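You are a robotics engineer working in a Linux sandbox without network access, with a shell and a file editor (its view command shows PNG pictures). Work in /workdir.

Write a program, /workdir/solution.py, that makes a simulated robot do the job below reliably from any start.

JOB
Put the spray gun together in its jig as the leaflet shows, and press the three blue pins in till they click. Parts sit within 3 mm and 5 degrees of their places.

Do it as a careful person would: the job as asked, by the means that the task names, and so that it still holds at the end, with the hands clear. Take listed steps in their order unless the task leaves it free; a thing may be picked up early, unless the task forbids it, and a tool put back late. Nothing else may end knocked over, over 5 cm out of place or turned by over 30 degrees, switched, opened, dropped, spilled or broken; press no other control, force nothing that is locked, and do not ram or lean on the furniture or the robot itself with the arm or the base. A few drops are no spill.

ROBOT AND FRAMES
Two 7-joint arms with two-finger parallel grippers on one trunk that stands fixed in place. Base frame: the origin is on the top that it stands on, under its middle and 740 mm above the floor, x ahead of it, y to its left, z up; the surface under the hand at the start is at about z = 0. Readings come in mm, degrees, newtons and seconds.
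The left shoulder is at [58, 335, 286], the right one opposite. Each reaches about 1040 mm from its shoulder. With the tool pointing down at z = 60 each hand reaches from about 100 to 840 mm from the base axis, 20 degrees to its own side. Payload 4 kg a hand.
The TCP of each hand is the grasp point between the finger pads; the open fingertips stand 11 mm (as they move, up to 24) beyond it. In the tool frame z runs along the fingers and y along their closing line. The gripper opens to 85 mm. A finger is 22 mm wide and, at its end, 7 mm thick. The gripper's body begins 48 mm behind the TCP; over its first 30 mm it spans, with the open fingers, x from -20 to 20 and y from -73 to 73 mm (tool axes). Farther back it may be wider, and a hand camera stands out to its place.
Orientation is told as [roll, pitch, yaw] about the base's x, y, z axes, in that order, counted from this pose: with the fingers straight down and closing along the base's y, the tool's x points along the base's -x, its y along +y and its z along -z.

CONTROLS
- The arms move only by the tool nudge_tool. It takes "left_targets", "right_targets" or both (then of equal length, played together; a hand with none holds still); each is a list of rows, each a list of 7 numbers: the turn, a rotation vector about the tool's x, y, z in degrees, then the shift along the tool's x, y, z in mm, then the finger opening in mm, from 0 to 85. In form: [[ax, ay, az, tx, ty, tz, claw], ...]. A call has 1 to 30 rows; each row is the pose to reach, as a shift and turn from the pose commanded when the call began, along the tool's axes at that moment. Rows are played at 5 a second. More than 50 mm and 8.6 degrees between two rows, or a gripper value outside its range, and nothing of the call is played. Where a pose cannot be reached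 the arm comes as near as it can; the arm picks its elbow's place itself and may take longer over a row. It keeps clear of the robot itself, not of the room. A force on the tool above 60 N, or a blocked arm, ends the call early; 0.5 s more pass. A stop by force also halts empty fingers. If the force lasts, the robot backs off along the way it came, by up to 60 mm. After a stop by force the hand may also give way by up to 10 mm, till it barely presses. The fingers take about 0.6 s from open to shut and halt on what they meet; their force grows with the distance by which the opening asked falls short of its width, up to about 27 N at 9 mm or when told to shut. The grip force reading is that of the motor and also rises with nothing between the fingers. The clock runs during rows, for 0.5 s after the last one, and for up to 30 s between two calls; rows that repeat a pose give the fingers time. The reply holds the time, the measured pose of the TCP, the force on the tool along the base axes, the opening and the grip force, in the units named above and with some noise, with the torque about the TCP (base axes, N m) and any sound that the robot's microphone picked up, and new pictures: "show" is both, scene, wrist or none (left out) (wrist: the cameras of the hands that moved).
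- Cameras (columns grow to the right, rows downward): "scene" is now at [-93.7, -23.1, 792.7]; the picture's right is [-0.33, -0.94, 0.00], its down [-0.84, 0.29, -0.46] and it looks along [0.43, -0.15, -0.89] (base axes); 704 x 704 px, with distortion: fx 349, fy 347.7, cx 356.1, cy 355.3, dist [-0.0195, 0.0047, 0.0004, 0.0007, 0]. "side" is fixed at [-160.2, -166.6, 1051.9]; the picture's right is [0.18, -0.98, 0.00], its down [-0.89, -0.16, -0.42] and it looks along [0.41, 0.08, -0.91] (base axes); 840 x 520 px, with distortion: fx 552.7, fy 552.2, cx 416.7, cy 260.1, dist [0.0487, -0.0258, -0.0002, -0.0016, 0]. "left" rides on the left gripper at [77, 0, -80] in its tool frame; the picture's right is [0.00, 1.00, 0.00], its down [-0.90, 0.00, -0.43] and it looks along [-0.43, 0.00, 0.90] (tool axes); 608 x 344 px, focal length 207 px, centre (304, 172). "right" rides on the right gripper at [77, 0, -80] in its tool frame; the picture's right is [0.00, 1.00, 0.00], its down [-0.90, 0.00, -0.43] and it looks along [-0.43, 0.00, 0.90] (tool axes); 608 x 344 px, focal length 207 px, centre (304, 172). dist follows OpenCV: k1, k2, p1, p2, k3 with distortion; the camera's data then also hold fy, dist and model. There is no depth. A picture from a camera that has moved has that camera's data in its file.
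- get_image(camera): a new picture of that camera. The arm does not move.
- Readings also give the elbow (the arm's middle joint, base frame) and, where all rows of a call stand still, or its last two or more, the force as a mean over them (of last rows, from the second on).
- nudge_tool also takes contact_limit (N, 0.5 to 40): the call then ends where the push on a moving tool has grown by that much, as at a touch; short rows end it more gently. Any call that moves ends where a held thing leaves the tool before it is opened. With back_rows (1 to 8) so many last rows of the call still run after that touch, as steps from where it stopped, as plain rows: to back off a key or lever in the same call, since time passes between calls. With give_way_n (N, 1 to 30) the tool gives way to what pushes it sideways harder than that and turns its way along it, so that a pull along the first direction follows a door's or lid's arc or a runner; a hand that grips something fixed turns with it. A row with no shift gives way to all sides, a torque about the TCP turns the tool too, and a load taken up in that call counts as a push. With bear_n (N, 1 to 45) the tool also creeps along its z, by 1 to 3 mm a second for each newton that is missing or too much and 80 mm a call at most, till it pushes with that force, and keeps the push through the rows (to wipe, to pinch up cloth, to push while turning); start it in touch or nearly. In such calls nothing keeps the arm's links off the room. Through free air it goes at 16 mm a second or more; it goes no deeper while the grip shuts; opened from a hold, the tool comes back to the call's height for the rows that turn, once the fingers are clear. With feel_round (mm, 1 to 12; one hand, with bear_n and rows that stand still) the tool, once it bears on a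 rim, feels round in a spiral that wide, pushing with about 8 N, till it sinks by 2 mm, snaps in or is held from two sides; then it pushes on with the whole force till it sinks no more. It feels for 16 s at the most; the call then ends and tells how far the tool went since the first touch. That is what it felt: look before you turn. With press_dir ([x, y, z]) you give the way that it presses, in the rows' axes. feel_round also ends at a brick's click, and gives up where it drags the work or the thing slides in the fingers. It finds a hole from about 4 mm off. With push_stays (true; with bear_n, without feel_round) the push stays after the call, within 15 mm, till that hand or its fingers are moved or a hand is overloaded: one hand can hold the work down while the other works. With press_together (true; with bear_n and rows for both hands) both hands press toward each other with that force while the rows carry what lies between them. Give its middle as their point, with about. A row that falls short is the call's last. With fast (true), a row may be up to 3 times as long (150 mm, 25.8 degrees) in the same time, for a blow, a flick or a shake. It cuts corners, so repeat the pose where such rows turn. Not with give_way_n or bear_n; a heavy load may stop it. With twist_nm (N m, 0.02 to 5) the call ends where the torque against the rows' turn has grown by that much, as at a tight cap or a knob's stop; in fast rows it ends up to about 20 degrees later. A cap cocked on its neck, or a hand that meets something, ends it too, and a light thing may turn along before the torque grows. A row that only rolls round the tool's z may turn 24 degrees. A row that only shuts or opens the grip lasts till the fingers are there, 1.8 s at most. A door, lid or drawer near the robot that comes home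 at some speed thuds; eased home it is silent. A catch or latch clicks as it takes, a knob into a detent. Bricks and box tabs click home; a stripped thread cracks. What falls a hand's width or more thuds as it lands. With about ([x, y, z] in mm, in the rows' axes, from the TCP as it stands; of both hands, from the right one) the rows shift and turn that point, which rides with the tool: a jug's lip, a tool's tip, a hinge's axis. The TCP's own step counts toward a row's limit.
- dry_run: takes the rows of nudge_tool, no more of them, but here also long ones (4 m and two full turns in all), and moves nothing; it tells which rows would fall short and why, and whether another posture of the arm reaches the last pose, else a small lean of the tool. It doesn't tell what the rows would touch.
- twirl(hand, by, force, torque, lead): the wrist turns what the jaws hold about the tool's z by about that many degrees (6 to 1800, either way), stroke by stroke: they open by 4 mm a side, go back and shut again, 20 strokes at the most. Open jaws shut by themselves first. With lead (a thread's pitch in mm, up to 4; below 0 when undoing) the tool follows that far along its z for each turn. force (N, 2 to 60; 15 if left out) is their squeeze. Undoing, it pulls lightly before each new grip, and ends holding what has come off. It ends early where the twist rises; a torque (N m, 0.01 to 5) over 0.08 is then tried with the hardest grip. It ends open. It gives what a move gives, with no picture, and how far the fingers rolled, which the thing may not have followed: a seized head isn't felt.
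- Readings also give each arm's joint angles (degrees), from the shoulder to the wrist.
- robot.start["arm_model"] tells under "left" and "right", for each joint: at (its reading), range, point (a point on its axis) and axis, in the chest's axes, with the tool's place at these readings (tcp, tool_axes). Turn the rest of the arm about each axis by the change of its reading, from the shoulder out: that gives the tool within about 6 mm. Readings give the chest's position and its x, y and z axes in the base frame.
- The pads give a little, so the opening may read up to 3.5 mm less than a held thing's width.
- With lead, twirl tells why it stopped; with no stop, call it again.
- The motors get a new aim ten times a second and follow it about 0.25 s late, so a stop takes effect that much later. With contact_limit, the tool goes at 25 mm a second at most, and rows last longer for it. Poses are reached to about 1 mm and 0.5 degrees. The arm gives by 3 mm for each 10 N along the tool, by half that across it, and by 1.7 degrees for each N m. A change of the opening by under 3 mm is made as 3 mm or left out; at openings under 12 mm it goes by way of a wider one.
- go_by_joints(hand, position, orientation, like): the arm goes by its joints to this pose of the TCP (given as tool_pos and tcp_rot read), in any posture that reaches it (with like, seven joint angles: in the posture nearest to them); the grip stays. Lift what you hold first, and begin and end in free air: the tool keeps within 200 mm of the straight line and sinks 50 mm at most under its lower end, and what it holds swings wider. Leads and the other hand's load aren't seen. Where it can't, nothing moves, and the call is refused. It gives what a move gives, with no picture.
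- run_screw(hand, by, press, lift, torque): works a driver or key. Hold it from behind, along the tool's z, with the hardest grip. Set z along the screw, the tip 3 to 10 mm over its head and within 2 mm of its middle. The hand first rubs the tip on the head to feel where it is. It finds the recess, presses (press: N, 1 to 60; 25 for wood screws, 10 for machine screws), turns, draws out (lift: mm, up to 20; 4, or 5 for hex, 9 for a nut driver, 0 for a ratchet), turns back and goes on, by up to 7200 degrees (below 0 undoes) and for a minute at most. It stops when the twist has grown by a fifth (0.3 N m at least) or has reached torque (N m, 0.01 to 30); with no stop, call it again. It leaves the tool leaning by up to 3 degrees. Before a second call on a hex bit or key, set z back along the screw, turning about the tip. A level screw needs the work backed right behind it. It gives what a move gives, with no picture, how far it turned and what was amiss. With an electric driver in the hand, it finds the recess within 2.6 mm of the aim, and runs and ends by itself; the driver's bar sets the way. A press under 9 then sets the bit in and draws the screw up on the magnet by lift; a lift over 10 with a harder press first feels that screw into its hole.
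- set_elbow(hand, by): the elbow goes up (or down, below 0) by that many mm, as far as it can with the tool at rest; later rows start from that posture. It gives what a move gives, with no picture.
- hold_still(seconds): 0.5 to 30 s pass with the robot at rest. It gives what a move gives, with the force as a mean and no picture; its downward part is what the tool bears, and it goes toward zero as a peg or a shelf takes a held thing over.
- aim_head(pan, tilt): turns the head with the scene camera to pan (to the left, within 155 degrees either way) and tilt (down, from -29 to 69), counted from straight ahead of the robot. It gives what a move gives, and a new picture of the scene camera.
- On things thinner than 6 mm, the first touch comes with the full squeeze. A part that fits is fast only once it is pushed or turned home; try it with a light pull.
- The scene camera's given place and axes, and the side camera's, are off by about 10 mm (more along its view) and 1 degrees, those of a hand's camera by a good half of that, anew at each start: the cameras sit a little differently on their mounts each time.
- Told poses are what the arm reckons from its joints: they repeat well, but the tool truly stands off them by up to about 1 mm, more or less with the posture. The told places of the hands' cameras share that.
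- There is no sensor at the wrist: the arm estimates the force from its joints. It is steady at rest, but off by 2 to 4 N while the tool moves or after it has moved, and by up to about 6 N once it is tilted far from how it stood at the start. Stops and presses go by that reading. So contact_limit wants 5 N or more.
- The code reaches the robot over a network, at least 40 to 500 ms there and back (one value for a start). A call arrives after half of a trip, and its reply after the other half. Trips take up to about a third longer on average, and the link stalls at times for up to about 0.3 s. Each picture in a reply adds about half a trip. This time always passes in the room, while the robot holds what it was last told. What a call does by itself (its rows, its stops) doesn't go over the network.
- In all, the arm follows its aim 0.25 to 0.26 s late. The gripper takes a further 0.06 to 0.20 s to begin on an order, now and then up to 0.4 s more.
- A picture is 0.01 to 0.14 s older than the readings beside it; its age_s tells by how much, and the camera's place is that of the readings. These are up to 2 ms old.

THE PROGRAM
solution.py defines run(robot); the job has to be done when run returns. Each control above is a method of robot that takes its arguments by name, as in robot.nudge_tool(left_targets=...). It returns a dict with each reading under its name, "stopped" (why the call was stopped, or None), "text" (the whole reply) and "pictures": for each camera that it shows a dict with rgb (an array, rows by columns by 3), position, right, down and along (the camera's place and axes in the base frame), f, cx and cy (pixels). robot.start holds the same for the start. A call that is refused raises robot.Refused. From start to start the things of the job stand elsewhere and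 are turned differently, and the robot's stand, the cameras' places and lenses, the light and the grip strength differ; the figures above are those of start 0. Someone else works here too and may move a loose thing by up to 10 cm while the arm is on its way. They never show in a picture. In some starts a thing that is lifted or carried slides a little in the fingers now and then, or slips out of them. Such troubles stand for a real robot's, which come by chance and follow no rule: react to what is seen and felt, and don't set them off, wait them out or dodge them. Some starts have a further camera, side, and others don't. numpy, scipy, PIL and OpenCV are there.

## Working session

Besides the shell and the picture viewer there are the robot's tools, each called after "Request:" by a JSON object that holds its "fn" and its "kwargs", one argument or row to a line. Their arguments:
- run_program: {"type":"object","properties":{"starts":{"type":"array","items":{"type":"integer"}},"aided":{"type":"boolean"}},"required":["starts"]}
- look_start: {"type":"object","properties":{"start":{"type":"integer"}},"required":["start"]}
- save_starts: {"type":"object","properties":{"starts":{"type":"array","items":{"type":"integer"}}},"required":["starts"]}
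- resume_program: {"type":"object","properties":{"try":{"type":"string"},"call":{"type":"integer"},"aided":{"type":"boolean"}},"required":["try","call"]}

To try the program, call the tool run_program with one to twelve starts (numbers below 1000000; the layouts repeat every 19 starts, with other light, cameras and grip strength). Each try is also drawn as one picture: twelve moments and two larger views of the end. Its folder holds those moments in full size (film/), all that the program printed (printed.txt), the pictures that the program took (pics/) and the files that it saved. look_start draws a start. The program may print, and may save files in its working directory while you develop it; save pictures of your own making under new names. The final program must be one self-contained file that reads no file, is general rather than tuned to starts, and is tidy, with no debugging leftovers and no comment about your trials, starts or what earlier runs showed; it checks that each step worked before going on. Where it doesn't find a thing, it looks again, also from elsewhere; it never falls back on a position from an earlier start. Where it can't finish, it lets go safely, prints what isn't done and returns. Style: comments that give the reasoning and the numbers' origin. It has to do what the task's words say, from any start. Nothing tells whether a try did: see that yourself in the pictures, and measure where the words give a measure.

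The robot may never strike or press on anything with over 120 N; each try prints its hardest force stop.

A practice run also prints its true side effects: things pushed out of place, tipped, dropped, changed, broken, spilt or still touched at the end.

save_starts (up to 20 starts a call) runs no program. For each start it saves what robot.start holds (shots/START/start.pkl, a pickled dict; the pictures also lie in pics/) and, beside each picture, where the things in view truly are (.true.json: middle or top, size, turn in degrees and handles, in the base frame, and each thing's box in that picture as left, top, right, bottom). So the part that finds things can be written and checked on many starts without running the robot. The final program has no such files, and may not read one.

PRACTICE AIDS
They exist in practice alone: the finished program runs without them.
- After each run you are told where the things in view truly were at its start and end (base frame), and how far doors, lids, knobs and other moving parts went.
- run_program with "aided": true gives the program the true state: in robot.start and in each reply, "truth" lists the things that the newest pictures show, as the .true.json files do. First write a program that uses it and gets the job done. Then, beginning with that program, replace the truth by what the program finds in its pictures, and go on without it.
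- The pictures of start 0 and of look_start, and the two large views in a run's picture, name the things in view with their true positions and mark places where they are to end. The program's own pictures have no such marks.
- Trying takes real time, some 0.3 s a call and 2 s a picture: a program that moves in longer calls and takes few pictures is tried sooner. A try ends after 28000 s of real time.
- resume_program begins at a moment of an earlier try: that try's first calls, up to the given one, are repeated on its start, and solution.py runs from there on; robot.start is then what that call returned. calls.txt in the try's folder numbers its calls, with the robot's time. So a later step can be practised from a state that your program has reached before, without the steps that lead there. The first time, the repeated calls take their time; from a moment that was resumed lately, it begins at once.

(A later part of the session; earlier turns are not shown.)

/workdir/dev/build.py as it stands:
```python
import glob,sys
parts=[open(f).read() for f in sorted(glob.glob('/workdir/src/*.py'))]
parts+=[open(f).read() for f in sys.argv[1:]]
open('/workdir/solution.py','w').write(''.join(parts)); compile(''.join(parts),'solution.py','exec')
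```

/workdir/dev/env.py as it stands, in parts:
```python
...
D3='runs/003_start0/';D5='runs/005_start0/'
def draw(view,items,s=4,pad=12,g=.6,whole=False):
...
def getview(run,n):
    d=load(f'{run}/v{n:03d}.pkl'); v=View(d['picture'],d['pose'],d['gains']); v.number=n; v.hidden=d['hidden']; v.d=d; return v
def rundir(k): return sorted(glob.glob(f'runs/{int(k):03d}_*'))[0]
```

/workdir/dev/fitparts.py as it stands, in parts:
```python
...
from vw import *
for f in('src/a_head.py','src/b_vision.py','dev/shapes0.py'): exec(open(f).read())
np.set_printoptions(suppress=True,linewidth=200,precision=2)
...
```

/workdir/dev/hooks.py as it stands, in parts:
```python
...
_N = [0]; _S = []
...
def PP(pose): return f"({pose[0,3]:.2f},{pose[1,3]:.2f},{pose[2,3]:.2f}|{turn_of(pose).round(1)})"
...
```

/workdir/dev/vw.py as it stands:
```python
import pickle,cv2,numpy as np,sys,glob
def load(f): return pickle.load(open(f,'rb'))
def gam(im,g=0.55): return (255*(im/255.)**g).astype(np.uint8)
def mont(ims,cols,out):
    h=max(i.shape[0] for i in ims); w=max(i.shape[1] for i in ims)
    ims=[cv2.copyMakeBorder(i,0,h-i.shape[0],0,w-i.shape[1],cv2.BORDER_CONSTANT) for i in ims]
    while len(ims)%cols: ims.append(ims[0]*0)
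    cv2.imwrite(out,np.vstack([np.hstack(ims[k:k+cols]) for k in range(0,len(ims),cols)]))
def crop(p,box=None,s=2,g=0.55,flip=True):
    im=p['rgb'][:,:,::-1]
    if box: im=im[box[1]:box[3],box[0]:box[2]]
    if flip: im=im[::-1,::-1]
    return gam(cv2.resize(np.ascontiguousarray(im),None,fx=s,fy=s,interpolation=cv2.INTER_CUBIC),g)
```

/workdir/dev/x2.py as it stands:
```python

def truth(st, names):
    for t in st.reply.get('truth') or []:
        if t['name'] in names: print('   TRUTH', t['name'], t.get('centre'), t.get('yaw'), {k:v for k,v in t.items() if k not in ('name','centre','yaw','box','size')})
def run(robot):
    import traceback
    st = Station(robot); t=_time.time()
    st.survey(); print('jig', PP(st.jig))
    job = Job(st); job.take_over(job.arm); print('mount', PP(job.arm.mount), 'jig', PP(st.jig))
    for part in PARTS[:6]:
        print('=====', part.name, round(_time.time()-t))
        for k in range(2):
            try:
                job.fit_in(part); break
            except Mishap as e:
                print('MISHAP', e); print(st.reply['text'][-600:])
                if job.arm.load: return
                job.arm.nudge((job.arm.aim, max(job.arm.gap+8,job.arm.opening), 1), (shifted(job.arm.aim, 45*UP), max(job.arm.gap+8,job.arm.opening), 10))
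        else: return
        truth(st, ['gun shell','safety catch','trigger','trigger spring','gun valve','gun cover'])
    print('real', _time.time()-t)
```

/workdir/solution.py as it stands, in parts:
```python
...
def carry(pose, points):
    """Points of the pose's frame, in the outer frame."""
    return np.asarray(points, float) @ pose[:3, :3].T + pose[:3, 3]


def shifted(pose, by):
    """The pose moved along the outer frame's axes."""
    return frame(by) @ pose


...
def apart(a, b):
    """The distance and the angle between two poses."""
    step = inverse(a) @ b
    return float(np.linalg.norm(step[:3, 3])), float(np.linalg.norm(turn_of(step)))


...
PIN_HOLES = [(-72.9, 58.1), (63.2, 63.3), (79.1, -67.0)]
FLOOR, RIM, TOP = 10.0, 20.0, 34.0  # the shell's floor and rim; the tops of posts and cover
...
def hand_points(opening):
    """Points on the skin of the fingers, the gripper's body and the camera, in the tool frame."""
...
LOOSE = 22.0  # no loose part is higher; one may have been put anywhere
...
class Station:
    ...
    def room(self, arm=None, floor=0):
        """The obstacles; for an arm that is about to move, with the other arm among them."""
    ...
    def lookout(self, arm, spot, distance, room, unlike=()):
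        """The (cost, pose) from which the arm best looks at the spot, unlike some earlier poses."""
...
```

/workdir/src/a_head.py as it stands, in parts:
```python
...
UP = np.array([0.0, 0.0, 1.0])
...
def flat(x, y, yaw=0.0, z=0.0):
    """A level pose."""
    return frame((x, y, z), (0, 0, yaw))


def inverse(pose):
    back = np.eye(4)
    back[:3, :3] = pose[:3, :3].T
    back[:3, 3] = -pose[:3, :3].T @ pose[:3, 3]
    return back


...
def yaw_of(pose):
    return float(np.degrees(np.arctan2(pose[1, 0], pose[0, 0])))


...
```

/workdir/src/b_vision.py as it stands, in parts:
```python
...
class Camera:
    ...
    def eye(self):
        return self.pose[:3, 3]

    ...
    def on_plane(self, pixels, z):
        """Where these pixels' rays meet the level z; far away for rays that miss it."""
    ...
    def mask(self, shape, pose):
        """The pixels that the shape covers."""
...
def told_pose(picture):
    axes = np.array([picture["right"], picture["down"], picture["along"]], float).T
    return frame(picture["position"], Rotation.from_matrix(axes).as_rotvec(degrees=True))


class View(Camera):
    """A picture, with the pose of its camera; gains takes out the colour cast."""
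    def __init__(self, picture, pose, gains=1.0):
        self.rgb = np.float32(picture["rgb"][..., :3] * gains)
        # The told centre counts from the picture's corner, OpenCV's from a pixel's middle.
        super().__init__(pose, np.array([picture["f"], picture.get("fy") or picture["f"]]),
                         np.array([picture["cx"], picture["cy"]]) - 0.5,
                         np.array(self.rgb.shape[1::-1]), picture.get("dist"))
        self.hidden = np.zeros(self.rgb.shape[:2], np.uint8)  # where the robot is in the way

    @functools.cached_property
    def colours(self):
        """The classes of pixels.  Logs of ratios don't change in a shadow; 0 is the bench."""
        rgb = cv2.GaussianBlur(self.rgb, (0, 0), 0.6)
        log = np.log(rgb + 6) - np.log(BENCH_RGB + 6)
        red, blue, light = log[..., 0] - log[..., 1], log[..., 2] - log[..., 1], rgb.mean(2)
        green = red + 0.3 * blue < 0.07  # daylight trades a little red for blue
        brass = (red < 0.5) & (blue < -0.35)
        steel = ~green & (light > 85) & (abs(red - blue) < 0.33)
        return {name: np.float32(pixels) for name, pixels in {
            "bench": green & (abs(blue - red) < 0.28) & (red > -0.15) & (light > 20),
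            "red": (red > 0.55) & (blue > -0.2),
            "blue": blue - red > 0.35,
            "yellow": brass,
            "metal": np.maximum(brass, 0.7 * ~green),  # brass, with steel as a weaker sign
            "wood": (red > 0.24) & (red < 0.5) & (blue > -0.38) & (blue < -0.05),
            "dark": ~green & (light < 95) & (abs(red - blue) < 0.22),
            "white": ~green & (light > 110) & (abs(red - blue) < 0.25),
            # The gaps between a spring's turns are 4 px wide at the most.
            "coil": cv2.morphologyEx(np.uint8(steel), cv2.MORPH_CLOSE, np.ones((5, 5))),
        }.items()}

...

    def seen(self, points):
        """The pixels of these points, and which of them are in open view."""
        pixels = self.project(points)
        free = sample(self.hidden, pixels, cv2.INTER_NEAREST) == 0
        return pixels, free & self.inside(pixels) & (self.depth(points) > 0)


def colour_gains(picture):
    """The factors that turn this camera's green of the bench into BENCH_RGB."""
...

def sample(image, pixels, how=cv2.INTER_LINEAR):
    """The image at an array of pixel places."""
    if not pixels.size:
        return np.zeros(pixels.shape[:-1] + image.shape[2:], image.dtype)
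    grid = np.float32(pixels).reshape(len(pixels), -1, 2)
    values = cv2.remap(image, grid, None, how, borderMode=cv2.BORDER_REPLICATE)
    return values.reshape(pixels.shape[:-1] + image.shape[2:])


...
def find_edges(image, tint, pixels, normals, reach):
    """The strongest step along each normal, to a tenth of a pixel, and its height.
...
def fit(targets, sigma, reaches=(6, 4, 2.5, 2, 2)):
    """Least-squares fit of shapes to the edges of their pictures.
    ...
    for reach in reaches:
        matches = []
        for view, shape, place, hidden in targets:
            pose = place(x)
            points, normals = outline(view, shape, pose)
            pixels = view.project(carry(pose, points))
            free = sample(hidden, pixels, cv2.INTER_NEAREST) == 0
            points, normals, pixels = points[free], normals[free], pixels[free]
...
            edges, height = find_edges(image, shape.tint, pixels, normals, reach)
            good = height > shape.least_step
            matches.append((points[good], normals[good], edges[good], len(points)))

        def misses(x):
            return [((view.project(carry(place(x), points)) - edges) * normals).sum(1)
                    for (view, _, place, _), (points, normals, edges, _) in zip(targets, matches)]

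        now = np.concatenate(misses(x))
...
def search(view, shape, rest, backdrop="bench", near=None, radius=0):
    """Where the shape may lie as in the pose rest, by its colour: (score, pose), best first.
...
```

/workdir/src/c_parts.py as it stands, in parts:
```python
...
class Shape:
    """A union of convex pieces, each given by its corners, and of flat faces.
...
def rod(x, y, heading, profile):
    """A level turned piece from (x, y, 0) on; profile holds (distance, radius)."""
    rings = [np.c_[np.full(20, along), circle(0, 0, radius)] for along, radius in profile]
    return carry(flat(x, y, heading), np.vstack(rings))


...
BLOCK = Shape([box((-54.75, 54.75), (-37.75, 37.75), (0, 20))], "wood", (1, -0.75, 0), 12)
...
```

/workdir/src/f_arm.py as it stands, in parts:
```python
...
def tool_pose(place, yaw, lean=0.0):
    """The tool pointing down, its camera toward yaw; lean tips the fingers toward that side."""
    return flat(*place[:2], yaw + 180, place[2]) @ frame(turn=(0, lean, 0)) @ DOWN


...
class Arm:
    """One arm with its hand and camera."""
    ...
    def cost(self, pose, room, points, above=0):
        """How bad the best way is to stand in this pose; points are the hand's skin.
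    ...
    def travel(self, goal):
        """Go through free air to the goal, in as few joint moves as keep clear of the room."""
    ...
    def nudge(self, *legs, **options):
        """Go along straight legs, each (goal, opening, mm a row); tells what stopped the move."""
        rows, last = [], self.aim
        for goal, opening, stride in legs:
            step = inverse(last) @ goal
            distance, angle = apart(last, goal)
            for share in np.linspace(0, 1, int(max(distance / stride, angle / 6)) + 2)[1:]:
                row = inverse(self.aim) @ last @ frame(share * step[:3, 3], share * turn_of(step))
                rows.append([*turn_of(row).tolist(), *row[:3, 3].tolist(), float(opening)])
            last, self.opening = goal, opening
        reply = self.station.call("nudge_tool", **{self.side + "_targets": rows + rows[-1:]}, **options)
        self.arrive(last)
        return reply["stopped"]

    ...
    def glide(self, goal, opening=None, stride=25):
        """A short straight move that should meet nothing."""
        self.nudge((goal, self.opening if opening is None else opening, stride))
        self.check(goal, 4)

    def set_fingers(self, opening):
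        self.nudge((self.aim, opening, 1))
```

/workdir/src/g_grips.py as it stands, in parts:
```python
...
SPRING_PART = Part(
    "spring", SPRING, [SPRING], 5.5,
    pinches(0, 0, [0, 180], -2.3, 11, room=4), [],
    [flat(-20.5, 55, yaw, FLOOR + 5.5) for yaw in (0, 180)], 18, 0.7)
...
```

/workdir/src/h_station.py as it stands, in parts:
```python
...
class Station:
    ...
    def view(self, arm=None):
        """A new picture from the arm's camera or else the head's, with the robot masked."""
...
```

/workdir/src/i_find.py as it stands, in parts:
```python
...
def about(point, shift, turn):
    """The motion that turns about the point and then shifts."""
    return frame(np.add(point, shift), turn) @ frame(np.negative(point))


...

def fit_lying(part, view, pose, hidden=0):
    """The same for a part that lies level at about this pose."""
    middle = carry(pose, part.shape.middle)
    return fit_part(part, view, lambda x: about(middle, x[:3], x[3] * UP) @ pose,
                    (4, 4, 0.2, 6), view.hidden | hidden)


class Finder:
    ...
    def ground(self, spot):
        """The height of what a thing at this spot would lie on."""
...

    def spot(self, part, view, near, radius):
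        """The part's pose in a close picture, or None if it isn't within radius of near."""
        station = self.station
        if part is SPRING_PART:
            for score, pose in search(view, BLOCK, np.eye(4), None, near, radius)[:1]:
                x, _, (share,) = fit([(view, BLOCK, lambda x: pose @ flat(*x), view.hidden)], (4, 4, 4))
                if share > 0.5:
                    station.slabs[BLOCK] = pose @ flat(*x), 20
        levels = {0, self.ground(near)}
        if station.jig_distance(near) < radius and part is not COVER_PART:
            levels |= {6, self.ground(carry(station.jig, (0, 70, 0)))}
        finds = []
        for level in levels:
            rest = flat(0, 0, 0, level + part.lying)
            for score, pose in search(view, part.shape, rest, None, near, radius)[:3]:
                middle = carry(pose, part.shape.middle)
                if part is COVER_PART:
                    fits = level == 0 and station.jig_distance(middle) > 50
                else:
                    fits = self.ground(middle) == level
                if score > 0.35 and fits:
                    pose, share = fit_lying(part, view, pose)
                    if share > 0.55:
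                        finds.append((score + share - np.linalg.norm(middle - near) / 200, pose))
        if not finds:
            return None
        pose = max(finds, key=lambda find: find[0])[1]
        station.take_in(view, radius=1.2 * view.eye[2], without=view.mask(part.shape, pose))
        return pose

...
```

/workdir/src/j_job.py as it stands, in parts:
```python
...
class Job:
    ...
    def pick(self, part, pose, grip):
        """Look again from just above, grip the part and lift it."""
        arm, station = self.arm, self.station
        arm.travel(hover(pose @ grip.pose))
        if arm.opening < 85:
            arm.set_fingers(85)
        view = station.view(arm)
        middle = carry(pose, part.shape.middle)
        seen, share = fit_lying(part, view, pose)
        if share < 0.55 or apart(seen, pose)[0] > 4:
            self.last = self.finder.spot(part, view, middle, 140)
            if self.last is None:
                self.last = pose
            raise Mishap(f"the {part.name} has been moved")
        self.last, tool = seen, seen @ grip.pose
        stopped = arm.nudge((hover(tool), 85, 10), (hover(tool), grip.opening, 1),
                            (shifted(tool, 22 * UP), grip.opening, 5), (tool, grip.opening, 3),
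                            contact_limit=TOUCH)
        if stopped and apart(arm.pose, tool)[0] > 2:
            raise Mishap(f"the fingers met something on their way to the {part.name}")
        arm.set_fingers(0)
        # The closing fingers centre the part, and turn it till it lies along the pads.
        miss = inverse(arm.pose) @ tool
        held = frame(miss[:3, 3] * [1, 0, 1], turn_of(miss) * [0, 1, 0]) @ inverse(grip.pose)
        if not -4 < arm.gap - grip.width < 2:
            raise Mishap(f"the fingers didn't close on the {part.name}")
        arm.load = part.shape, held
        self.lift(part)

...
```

View /workdir/tmp/a.png

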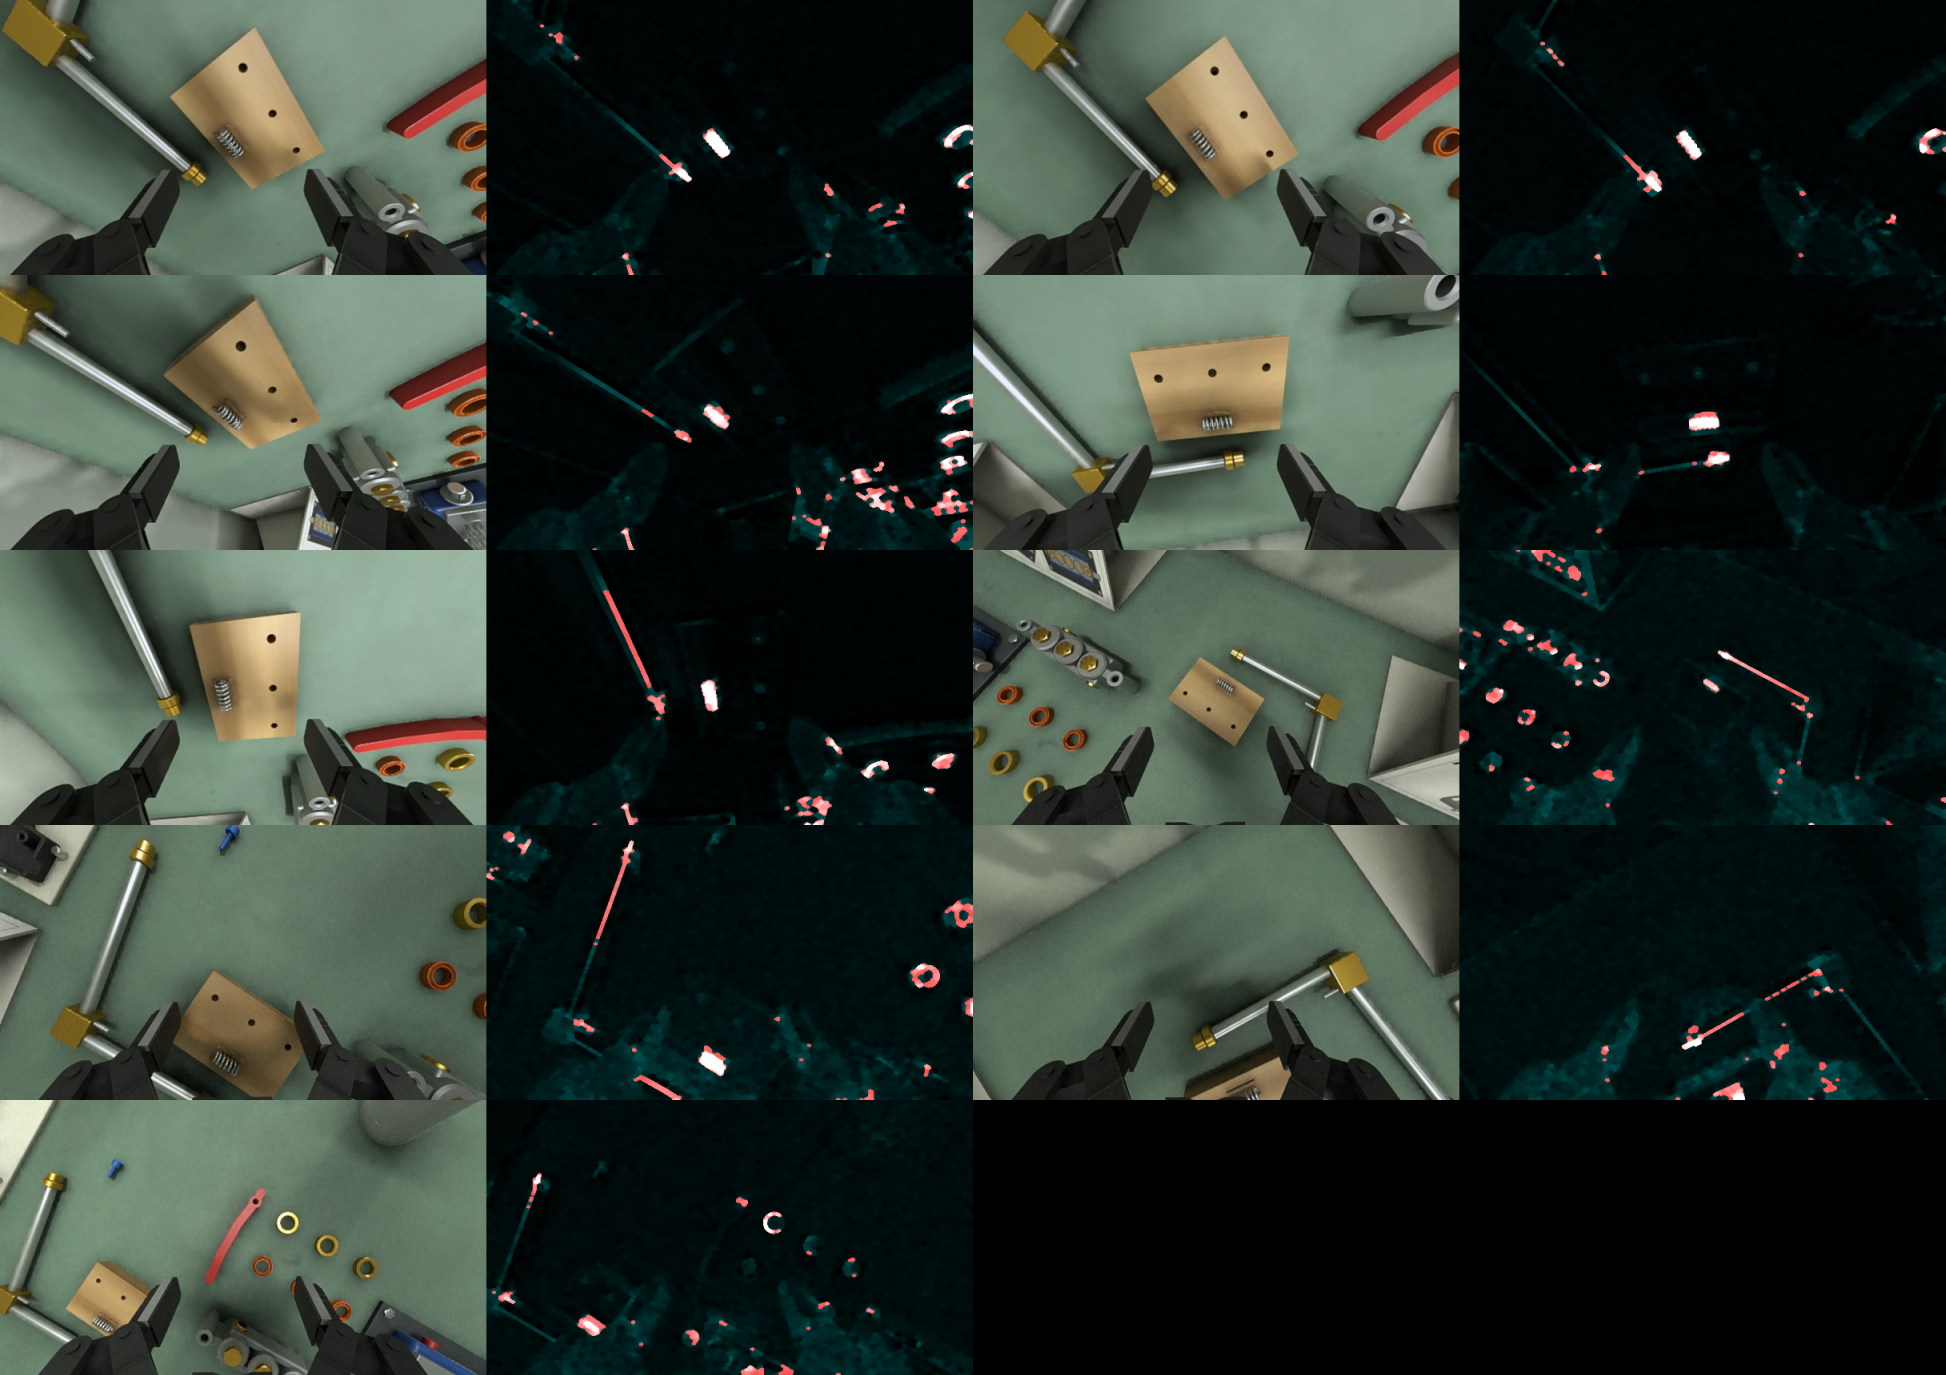

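```bash
cd /workdir && python3 - <<'EOF'
def sub(f,a,b,n=1):
    s=open(f).read(); assert a in s,(f,a); open(f,'w').write(s.replace(a,b,n))
sub('src/b_vision.py','''        steel = ~green & (light > 85) & (abs(red - blue) < 0.33)
''','''        # A spring's turns are thin, bright and grey, and 7 px apart at the most.
        turns = (morph(log[..., 2], cv2.MORPH_TOPHAT, 7) > 0.22) & (abs(red - blue) < 0.4) & (light > 60)
''')
sub('src/b_vision.py','''            # The gaps between a spring's turns are 4 px wide at the most.
            "coil": cv2.morphologyEx(np.uint8(steel), cv2.MORPH_CLOSE, np.ones((5, 5))),
''','''            "coil": morph(morph(turns, cv2.MORPH_CLOSE, 9), cv2.MORPH_OPEN, 5),
''')
s=open('src/b_vision.py').read()
i=s.index('    @functools.cached_property\n    def coils'); j=s.index('    def seen(')
open('src/b_vision.py','w').write(s[:i]+s[j:])
sub('src/b_vision.py','''def sample(''','''def morph(image, operation, size):
    return cv2.morphologyEx(np.float32(image), operation,
                            cv2.getStructuringElement(cv2.MORPH_ELLIPSE, (size, size)))


def sample(''')
sub('src/b_vision.py','''            image = view.coils if shape.colour == "coil" else view.rgb
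            edges, height = find_edges(image,''','''            edges, height = find_edges(view.rgb,''')
sub('src/c_parts.py','''SPRING = Shape([rod(0, 0, 0, [(-12.3, 5.3), (12.3, 5.3)])], "coil", (1, 0, 0), 15)''','''SPRING = Shape([rod(0, 0, 0, [(-11.5, 4.8), (11.5, 4.8)])], "coil")  # as it shows; it is 25 x 11''')
sub('src/i_find.py','''def fit_lying(part, view, pose, hidden=0):
    """The same for a part that lies level at about this pose."""
''','''def fit_coil(view, pose):
    """A spring has no clean edge: match the middle and the long axis of its blob instead."""
    def moments(mask):
        points = view.on_plane(np.argwhere(mask)[:, ::-1], pose[2, 3])
        (xx, xy), (_, yy) = np.cov(points[:, :2].T)
        return points.mean(0), np.degrees(np.arctan2(2 * xy, xx - yy)) / 2

    for _ in range(3):
        own = view.mask(SPRING, pose)
        blob = view.colours["coil"] * cv2.dilate(own, np.ones((11, 11)))
        if min(own.sum(), blob.sum()) < 20:
            return pose, 0.0
        (middle, heading), (true_middle, true_heading) = moments(own), moments(blob)
        pose = about(middle, true_middle - middle, ((true_heading - heading + 90) % 180 - 90) * UP) @ pose
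    own = view.mask(SPRING, pose)
    return pose, (own * blob).sum() / np.maximum(own, blob).sum()


def fit_lying(part, view, pose, hidden=0):
    """The same for a part that lies level at about this pose."""
    if part.shape is SPRING:
        return fit_coil(view, pose)
''')
EOF
cat > dev/t_spr.py <<'EOF'
exec(open('dev/env.py').read())
st=load('shots/0/start.pkl'); g=colour_gains(st['pictures']['right'])
views=[]
for f in sorted(glob.glob(D3+'spring*.pkl')+glob.glob(D5+'spring*.pkl')):
    d=load(f); views.append(View(d,told_pose(d)@M0,g))
views+=[getview(rundir(7),n) for n in (57,89,39)]
ims=[]
for v in views:
    F=search(v,SPRING,flat(0,0,0,25.5),None,np.array([508.,133,25]),130)
    if not F: print('none'); continue
    B=search(v,BLOCK,np.eye(4),None)[0][1]
    x,_,(bs,)=fit([(v,BLOCK,lambda x:B@flat(*x),v.hidden)],(4,4,4)); B=B@flat(*x)
    p,sh=fit_lying(SPRING_PART,v,F[0][1]); r=inverse(B)@p; print([round(f[0],2) for f in F[:3]],r[:3,3],round((yaw_of(r)+90)%180-90,1),round(sh,2),'block',round(bs,2),[round(fit_coil(v,f[1])[1],2) for f in F[1:3]])
    a=draw(v,[(SPRING,p)],5,pad=10); v.rgb=np.dstack([v.colours['coil']*200]*3); b=draw(v,[(SPRING,p)],5,pad=10); ims.append(np.vstack([a,b]))
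mont(ims,7,'tmp/a.png')
EOF
python3 dev/t_spr.py
```

```text
[0.7, 0.32, 0.19] [ -3.58 -22.96  25.5 ] -0.8 0.71 block 0.46 [np.float32(0.32), np.float32(0.18)]
[0.81, 0.32, 0.32] [ 2.01 21.99 25.5 ] 1.5 0.82 block 0.22 [np.float32(0.29), np.float32(0.29)]
[0.89, 0.46, 0.43] [ 1.69 20.49 25.5 ] -2.4 0.9 block 0.52 [np.float32(0.9), np.float32(0.9)]
[0.84, 0.33, 0.31] [ 2.29 23.   25.5 ] -1.7 0.86 block 0.43 [np.float32(0.29), np.float32(0.26)]
[0.85, 0.17] [ 2.35 22.72 25.5 ] -1.4 0.87 block 0.5 [np.float32(0.17)]
[0.92, 0.07] [-0.95 22.63 25.5 ] 0.7 0.91 block 0.98 [np.float32(0.07)]
[0.86, 0.29, 0.21] [-0.63 22.14 25.5 ] 0.6 0.89 block 1.0 [np.float32(0.29), 0.0]
[0.75] [ 2.86 22.04 25.5 ] 4.6 0.76 block 0.75 []
[0.88, 0.24, 0.24] [-0.09 22.39 25.5 ] -0.6 0.88 block 0.96 [np.float32(0.23), np.float32(0.23)]
[0.92, 0.2, 0.19] [ 1.44 22.27 25.5 ] 0.3 0.91 block 0.87 [np.float32(0.21), np.float32(0.19)]
[0.64, 0.43, 0.42] [-0.59 21.57 25.5 ] 0.4 0.63 block 0.99 [np.float32(0.37), np.float32(0.38)]
[0.79, 0.23, 0.21] [-0.42 22.61 25.5 ] -1.6 0.81 block 0.97 [np.float32(0.42), 0.0]
[0.32, 0.27, 0.2] [139.65 -81.96  25.5 ] -59.4 0.3 block 0.08 [np.float32(0.72), np.float32(0.17)]
```

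View /workdir/tmp/a.png

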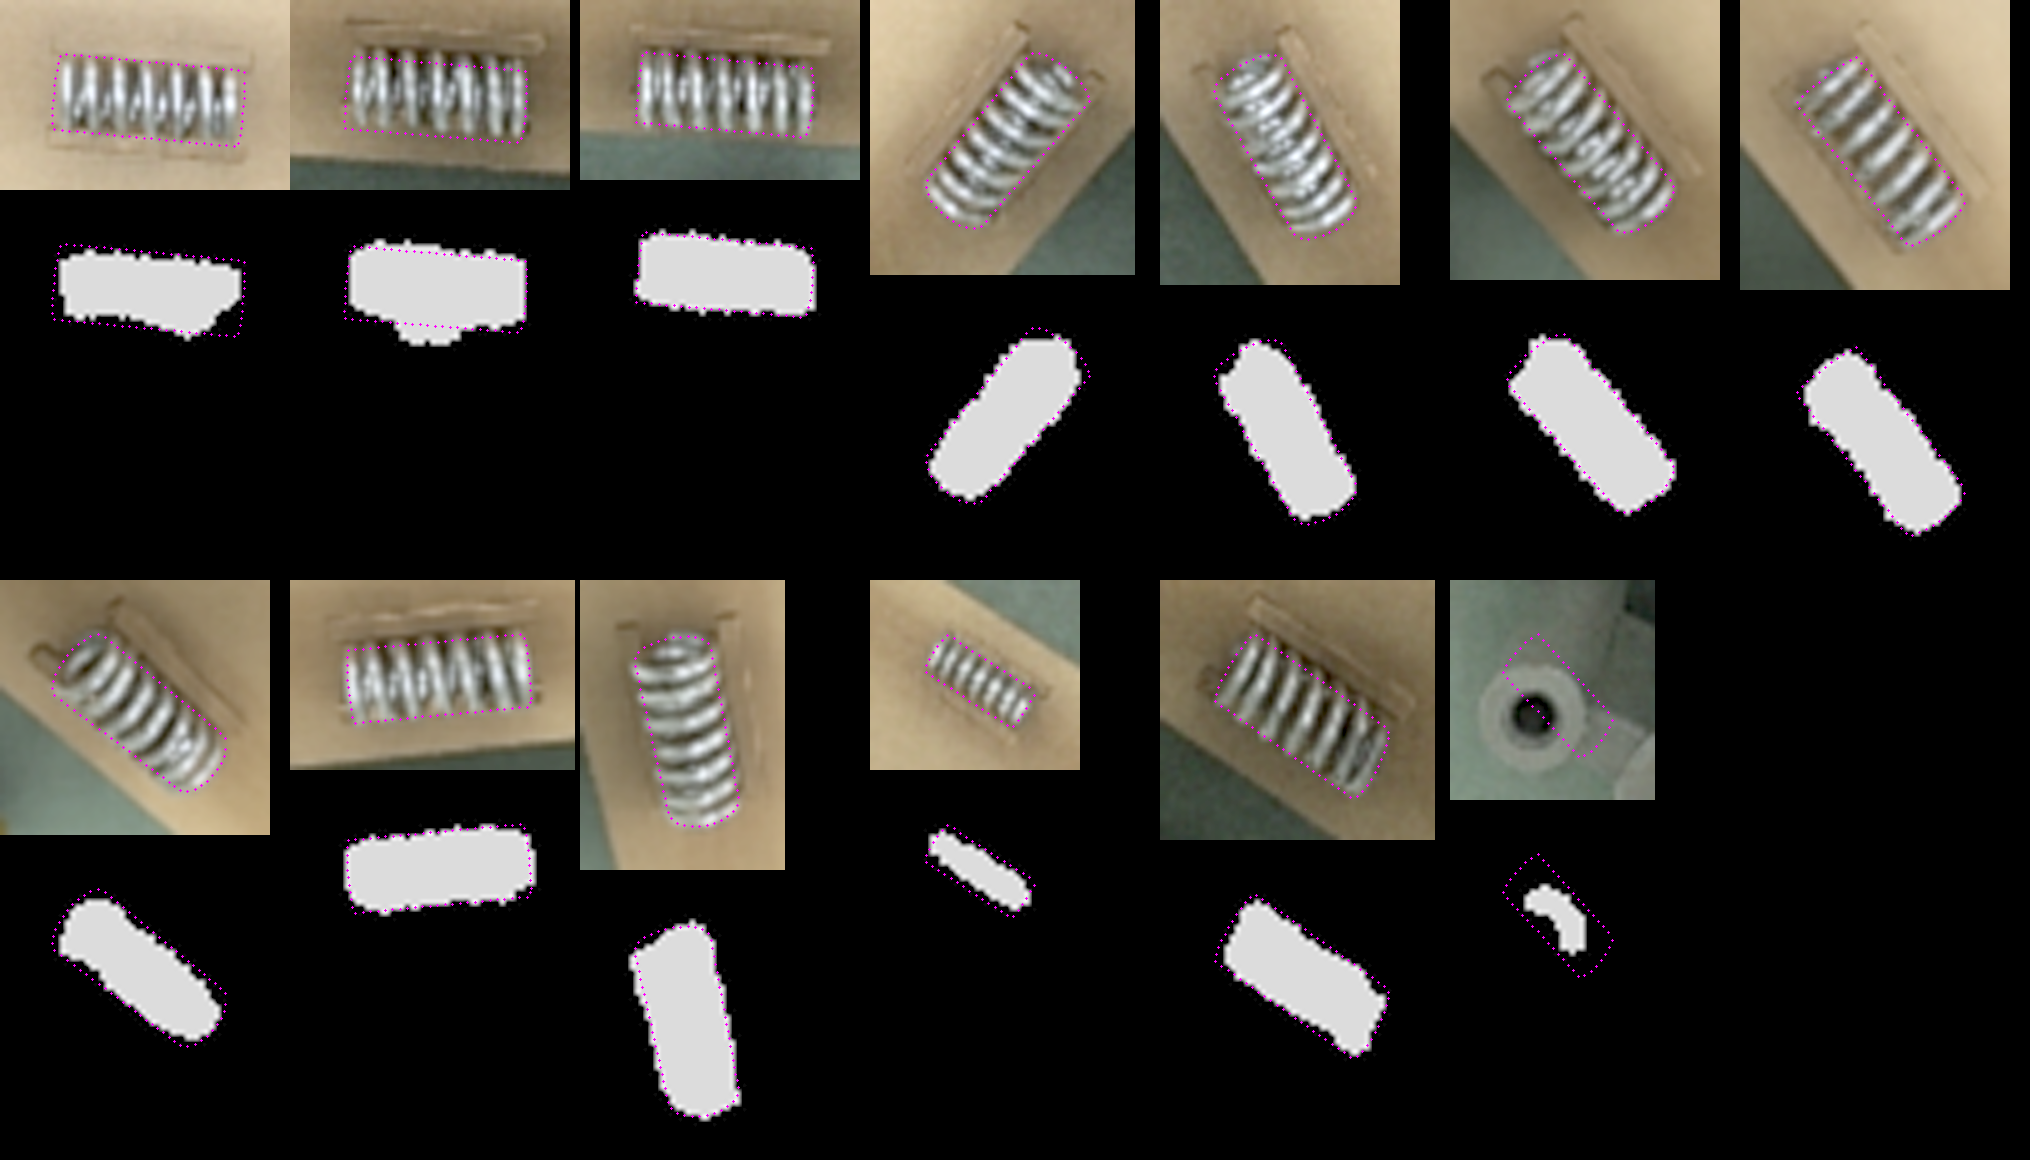

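```bash
cd /workdir && python3 - <<'EOF'
def sub(f,a,b,n=1):
    s=open(f).read(); assert a in s,(f,a); open(f,'w').write(s.replace(a,b,n))
sub('src/i_find.py','''    def spot(self''','''    def see_block(self, view, pose):
        x, _, (share,) = fit([(view, BLOCK, lambda x: pose @ flat(*x), view.hidden)], (4, 4, 4),
                             (9, 6, 4, 2.5, 2, 2))
        if share > 0.5:
            self.station.slabs[BLOCK] = pose @ flat(*x), 20

    def refine(self, part, view, pose):
        """As fit_lying; but a spring that is between its rails is placed by the block's edges."""
        pose, share = fit_lying(part, view, pose)
        if part is SPRING_PART and BLOCK in self.station.slabs:
            self.see_block(view, self.station.slabs[BLOCK][0])
            for side, yaw in itertools.product((22, -22), (0, 180)):
                rails = self.station.slabs[BLOCK][0] @ flat(0, side, yaw, 25.5)
                if np.less(apart(rails, pose), (2.5, 8)).all():
                    return rails, share
        return pose, share

    def spot(self''')
sub('src/i_find.py','''            for score, pose in search(view, BLOCK, np.eye(4), None, near, radius)[:1]:
                x, _, (share,) = fit([(view, BLOCK, lambda x: pose @ flat(*x), view.hidden)], (4, 4, 4))
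                if share > 0.5:
                    station.slabs[BLOCK] = pose @ flat(*x), 20
        levels = {0, self.ground(near)}
''','''            for _, pose in search(view, BLOCK, np.eye(4), None, near, radius)[:1]:
                self.see_block(view, pose)
        levels = {0, self.ground(near), 20 * (part is SPRING_PART)}
''')
sub('src/i_find.py','''                    pose, share = fit_lying(part, view, pose)
                    if share > 0.55:''','''                    pose, share = self.refine(part, view, pose)
                    if share > 0.5:''')
sub('src/j_job.py','seen, share = fit_lying(part, view, pose)\n        if share < 0.55','seen, share = self.finder.refine(part, view, pose)\n        if share < 0.5')
sub('src/f_arm.py','float(opening)])','float(np.clip(opening, 0, 85))])')
EOF
cat >> dev/hooks.py <<'EOF'
_options = Job.options
def _opts(self, part, pose, above):
    t = _time.process_time(); r = _options(self, part, pose, above)
    print('  options', PP(pose), above, [f"{a.side[0]}{'F' if p is None else 'D'}{[id(x) for x in part.grips + part.ferry].index(id(g))}:{c:.1f}" for c, a, g, p in r[:6]], f'{_time.process_time()-t:.1f}s')
    return r
Job.options = _opts
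_coil = fit_coil
def fit_coil(view, pose):
    p, s = _coil(view, pose); print(f"  coil v{view.number}", PP(p), round(float(s), 2)); _K[0] += 1
    pickle.dump([(view.number, 'SPRING', p)], open(f'f{_K[0]:03d}.pkl', 'wb'))
    return p, s
_travel = Arm.travel
def _trav(self, goal):
    pickle.dump(dict(side=self.side, goal=goal, reply={k: v for k, v in self.station.reply.items() if k not in ('pictures', 'text', 'truth')}, heights=np.float16(self.station.room() and self.station.heights), load=self.load and self.load[1], shape=self.load and next(k for k, v in globals().items() if v is self.load[0])), _gz.open(f't{_N[0]:03d}.pkl.gz', 'wb', 1))
    return _travel(self, goal)
import gzip as _gz
Arm.travel = _trav
EOF
sed -i 's/^    for part in PARTS\[:6\]:/    for part in PARTS[:6]:/' dev/x2.py
python3 - <<'EOF'
s=open('/workdir/dev/x2.py').read()
s=s.replace("""    print('real', _time.time()-t)
""","""    hole = carry(st.jig, (*PIN_HOLES[0], TOP)); arm = job.arm
    for yaw in (0, 90):
        _, pose = st.lookout(arm, hole, 140, st.room(arm, LOOSE), [arm.pose]); arm.travel(pose); st.view(arm)
    truth(st, ['push pin'])
    g = min((tool_pose(hole + (0, 0, 24 + 25), yaw) for yaw in range(0, 360, 30)), key=lambda g: arm.cost(g, st.room(), hand_points(0)) + apart(g, arm.pose)[1]/100)
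    arm.travel(g); arm.set_fingers(0)
    for lim in (8, 20, 35):
        arm.nudge((shifted(g, -33*UP), 0, 1.5), contact_limit=lim); print(st.reply['text'][-250:])
    arm.glide(g); arm.set_fingers(85); st.view(arm); truth(st, ['push pin'])
    print('real', _time.time()-t)
""")
open('/workdir/dev/x2.py','w').write(s)
EOF
python3 dev/build.py dev/hooks.py dev/x2.py && python3 -c "
import solution"
```

```text
(no output)
```

Request:
{"fn": "run_program", "kwargs": {
  "starts": [0,1],
  "aided": true
}}

```text
start 0: the program ran to its end; ended at 223 s after 67 calls; force stops 0; side effects: sg spring is still touched; picture: runs/008_start0/film.png
truly, at the start (base frame, mm): safety catch middle [162.0, -141.0, 10.0], turned 101.0 degrees; trigger middle [322.0, 221.0, 10.0], turned 88.0 degrees; gun valve middle [471.0, 55.0, 10.0], turned -91.0 degrees; gun cover middle [264.0, -448.0, 7.0], turned 7.0 degrees; trigger spring middle [507.0, 132.0, 25.0], turned -95.0 degrees; push pin middle [326.0, 29.0, 6.0], turned -3.0 degrees; push pin middle [101.0, 185.0, 6.0], turned 50.0 degrees; push pin middle [112.0, 47.0, 6.0], turned -118.0 degrees; gun shell middle [364.0, -199.0, 20.0], turned -90.0 degrees; leaflet middle [609.0, -291.0, 133.0], turned -85.0 degrees; pump manifold middle [440.0, 330.0, 28.0], turned -90.0 degrees; parts block middle [485.0, 134.0, 11.0], turned -95.0 degrees; plunger seal middle [340.0, 277.0, 5.0], turned -90.0 degrees; plunger seal middle [340.0, 341.0, 5.0], turned -90.0 degrees; plunger seal middle [340.0, 405.0, 5.0], turned -90.0 degrees; brass ring middle [270.0, 277.0, 5.0], turned -90.0 degrees
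truly, at the end (base frame, mm): safety catch middle [297.0, -227.0, 19.0], turned -90.0 degrees; trigger middle [353.0, -199.0, 20.0], turned -90.0 degrees; gun valve middle [471.0, 55.0, 10.0], turned -91.0 degrees; gun cover middle [264.0, -448.0, 7.0], turned 7.0 degrees; trigger spring middle [419.0, -179.0, 53.0], turned 90.0 degrees; push pin middle [326.0, 29.0, 6.0], turned -3.0 degrees; push pin middle [101.0, 185.0, 6.0], turned 50.0 degrees; push pin middle [112.0, 47.0, 6.0], turned -118.0 degrees; gun shell middle [364.0, -199.0, 20.0], turned -90.0 degrees; leaflet middle [609.0, -291.0, 133.0], turned -85.0 degrees; parts block middle [485.0, 134.0, 11.0], turned -95.0 degrees
l [364.0, -199.0, 20.0] -90.0 {'tilt': 0, 'foot_top_z': [6.0, 34.0]}
===== spring 236
  options (492.24,142.82,25.50|[ -0.  -0. -96.]) 43.0 ['rD0:inf', 'rD1:inf', 'lD0:inf', 'lD1:inf'] 0.1s
  #56 195s l go_by (438.6,111.5,125.6|209.7,[-0.3 40. ]) gap 84.7/0 like-dev 2 q[82, 36, 35, 119, 41, 31, -118] 
  fit v57 ['BLOCK'] [0.95 1.04 0.98] [134] [0.98]
  coil v57 (437.56,283.15,5.50|[ 0.  0. -0.]) 0.46
  fit v57 ['BLOCK'] [-0.    0.    0.01] [134] [0.98]
  coil v57 (564.66,87.95,5.50|[ 0.   0.  89.6]) 0.38
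  fit v57 ['BLOCK'] [0. 0. 0.] [134] [0.98]
  coil v57 (506.68,133.26,25.50|[ 0.   0.  82.6]) 0.6
  fit v57 ['BLOCK'] [-0.  0. -0.] [134] [0.98]
  options (506.45,131.47,25.50|[ 0.  0. 85.]) 0 ['lD0:3.9', 'lD1:3.9', 'rD0:6.9', 'rD1:6.9'] 0.1s
  #58 201s l go_by (506.6,131.8,91.9|264.9,[-0.2  0.1]) gap 84.7/0 like-dev 1 q[34, 39, 16, 95, -14, 48, -97] 
  coil v59 (506.30,131.51,25.50|[ 0.   0.  84.7]) 0.76
  fit v59 ['BLOCK'] [ 2.9   0.24 -0.26] [164] [0.77]
  #60 206s l nudge (505.9,131.7,47.1|264.9,[-0.2  0.1]) gap 19.2/0 F[-0.2, -0.2, -0.6] 
  #61 207s l nudge (506.1,131.6,47.3|264.9,[-0.2  0.1]) gap 10.7/26 F[-0.1, -0.4, -0.5] 
  #62 209s l nudge (506.1,131.8,74.2|264.9,[-0.2  0.1]) gap 10.4/27 F[-2.0, -0.3, -2.4] 
  #63 216s l go_by (428.1,-146.4,74.1|107.7,[-0.1 -0. ]) gap 10.4/26 like-dev 2 q[57, 52, 11, 69, -10, 60, 26] 
  #64 217s l go_by (419.3,-177.6,74.6|90.3,[0.  0.2]) gap 10.4/27 like-dev 1 q[54, 55, -1, 63, 1, 62, 35] 
  fit v65 ['SHELL'] [ 0.56 -0.21 -0.04  0.61] [432] [0.83]
  #66 221s l nudge (419.1,-177.9,42.3|89.8,[-0.   0.2]) gap 10.4/27 F[-4.0, 0.1, 2.1] stopped in row 16 (left hand): the force on the tool changed by as much as was asked; the commanded pose now lies on the row's line, as far along as the tool got
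  #67 223s l nudge (419.2,-178.2,74.4|89.8,[-0.   0.2]) gap 10.4/27 F[-3.8, -0.9, -1.5] 
MISHAP the spring didn't go down to its place
.4
left_grasp_force: 26.7
left_joint angles: [53.9, 54.6, -1.5, 63.0, 1.2, 62.2, 34.9]
left_elbow: [266.0, 55.9, 530.1]
right_tool_pos: [172.9, -640.1, 339.9]
right_tcp_rot: [0.0, 0.0, 20.1]
right_force: [-0.4, -1.4, 0.6]
right_ft_torque: [0.14, -0.06, 0.24]
right_finger_gap: 85.1
right_grasp_force: 0.0
right_joint angles: [-135.7, 18.1, -84.7, 96.0, 18.2, 82.6, -110.9]
right_elbow: [-37.0, -408.8, 688.0]
left joints allow a turn about the tool's z of: [160.0, -240.0]
chest position: [-0.1, -0.1, 285.8]
chest axes: [[1.0, 0.0, 0.0], [0.0, 1.0, 0.0], [0.0, 0.0, 1.0]]
head pan, tilt: [0.0, 59.9]

start 1: the program ran to its end; ended at 169 s after 57 calls; force stops 0; side effects: sg spring is still touched; picture: runs/008_start1/film.png
truly, at the start (base frame, mm): safety catch middle [218.0, 65.0, 10.0], turned -68.0 degrees; trigger middle [349.0, 30.0, 10.0], turned -89.0 degrees; gun valve middle [377.0, 45.0, 10.0], turned -90.0 degrees; gun cover middle [242.0, -554.0, 7.0], turned 96.0 degrees; trigger spring middle [407.0, 121.0, 25.0], turned -92.0 degrees; push pin middle [430.0, 193.0, 6.0], turned -41.0 degrees; push pin middle [233.0, -106.0, 6.0], turned 68.0 degrees; push pin middle [173.0, 174.0, 6.0], turned -48.0 degrees; leaflet middle [603.0, -239.0, 133.0], turned -87.0 degrees; gun shell middle [364.0, -199.0, 20.0], turned -90.0 degrees; parts block middle [385.0, 122.0, 11.0], turned -92.0 degrees; pump manifold middle [440.0, 330.0, 28.0], turned -90.0 degrees; plunger seal middle [340.0, 277.0, 5.0], turned -90.0 degrees; brass ring middle [270.0, 277.0, 5.0], turned -90.0 degrees; plunger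 seal middle [340.0, 341.0, 5.0], turned -90.0 degrees; brass ring middle [270.0, 341.0, 5.0], turned -90.0 degrees
truly, at the end (base frame, mm): safety catch middle [298.0, -226.0, 19.0], turned -90.0 degrees; trigger middle [354.0, -198.0, 20.0], turned -90.0 degrees; gun valve middle [377.0, 45.0, 10.0], turned -90.0 degrees; gun cover middle [242.0, -554.0, 7.0], turned 96.0 degrees; trigger spring middle [420.0, -179.0, 53.0], turned 90.0 degrees; push pin middle [430.0, 193.0, 6.0], turned -41.0 degrees; push pin middle [233.0, -106.0, 6.0], turned 68.0 degrees; push pin middle [173.0, 174.0, 6.0], turned -48.0 degrees; gun shell middle [364.0, -198.0, 20.0], turned -90.0 degrees; leaflet middle [603.0, -239.0, 133.0], turned -87.0 degrees; parts block middle [385.0, 122.0, 11.0], turned -92.0 degrees; ceramic plunger middle [340.0, 735.0, 20.0], turned -90.0 degrees; ceramic plunger middle [340.0, 793.0, 20.0], turned -90.0 degrees; ceramic plunger middle [340.0, 851.0, 20.0], turned -90.0 degrees; brass ring middle [270.0, 405.0, 5.0], turned -90.0 degrees; plunger seal middle [340.0, 405.0, 5.0], turned -90.0 degrees
has been moved
taken
  #45 137s r nudge (406.4,120.5,137.3|268.2,[0. 0.]) gap 84.6/0 F[-0.8, 0.7, -1.2] 
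  options (404.77,90.11,25.50|[ -0.   -0.  -92.9]) 43.0 ['rD0:0.8', 'rD1:0.8', 'lD0:6.5', 'lD1:6.5'] 0.1s
  #46 141s r go_by (405.3,55.5,82.4|-89.9,[-0.1 24.9]) gap 84.6/0 like-dev 2 q[15, 42, -32, 108, 2, 19, 52] 
  fit v47 ['BLOCK'] [-0.04  1.45  0.12] [179] [0.87]
  coil v47 (469.22,108.39,5.50|[ 0.  0. 92.]) 0.45
  fit v47 ['BLOCK'] [-0.  0. -0.] [179] [0.87]
  coil v47 (403.95,-27.39,5.50|[0.  0.  9.1]) 0.33
  fit v47 ['BLOCK'] [ 0. -0.  0.] [179] [0.87]
  coil v47 (405.34,90.87,25.50|[ 0.   0.  88.5]) 0.65
  fit v47 ['BLOCK'] [-0. -0. -0.] [179] [0.87]
  options (405.34,90.87,25.50|[ 0.   0.  88.5]) 0 ['rD0:3.1', 'rD1:3.1', 'lD0:8.7', 'lD1:8.7'] 0.1s
  #48 146s r go_by (405.5,91.3,92.3|268.7,[-0.1  0.1]) gap 84.6/0 like-dev 2 q[50, 44, -2, 82, 1, 53, 38] 
  coil v49 (405.33,89.43,25.50|[ 0.   0.  88.8]) 0.84
  fit v49 ['BLOCK'] [0.13 0.48 0.1 ] [190] [1.]
  #50 150s r nudge (405.3,89.4,46.9|268.8,[-0.2  0.1]) gap 18.7/0 F[0.6, 0.6, 2.5] 
  #51 152s r nudge (405.2,89.3,47.0|268.8,[-0.2  0.1]) gap 10.9/34 F[0.5, 0.7, 2.5] 
  #52 154s r nudge (405.2,89.1,74.2|268.7,[-0.2  0.1]) gap 10.9/34 F[0.5, 1.1, 0.5] 
  #53 161s r go_by (418.8,-149.7,74.2|108.4,[ 0.  -0.1]) gap 10.9/34 like-dev 1 q[40, 33, 18, 114, -17, 36, -82] 
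  #54 162s r go_by (419.3,-176.5,74.3|90.2,[ 0.  -0.1]) gap 10.9/34 like-dev 1 q[37, 32, 19, 116, -18, 35, -96] 
  fit v55 ['SHELL'] [ 0.73 -0.21 -0.03  0.41] [420] [0.85]
  #56 167s r nudge (419.4,-176.6,42.1|90.3,[0. 0.]) gap 10.5/34 F[-0.1, -0.1, -0.4] stopped in row 17 (right hand): the force on the tool changed by as much as was asked; the commanded pose now lies on the row's line, as far along as the tool got
  #57 169s r nudge (420.1,-177.1,74.4|90.3,[ 0.  -0.1]) gap 10.5/34 F[0.8, 1.3, -1.5] 
MISHAP the spring didn't go down to its place
eft_grasp_force: 0.1
left_joint angles: [-136.2, 17.9, -85.0, 96.2, 18.0, 82.4, -110.9]
left_elbow: [-37.1, 407.0, 688.1]
right_tool_pos: [420.1, -177.1, 74.4]
right_tcp_rot: [0.0, -0.1, 90.3]
right_force: [0.8, 1.3, -1.5]
right_ft_torque: [-0.17, 0.0, -0.11]
right_finger_gap: 10.5
right_grasp_force: 33.8
right_joint angles: [36.6, 31.8, 19.2, 116.0, -17.7, 35.0, -95.1]
right_elbow: [243.0, -200.9, 641.9]
right joints allow a turn about the tool's z of: [130.0, -350.0]
chest position: [0.1, -0.0, 285.7]
chest axes: [[1.0, 0.0, 0.0], [0.0, 1.0, 0.0], [0.0, 0.0, 1.0]]
head pan, tilt: [0.0, 60.0]
```

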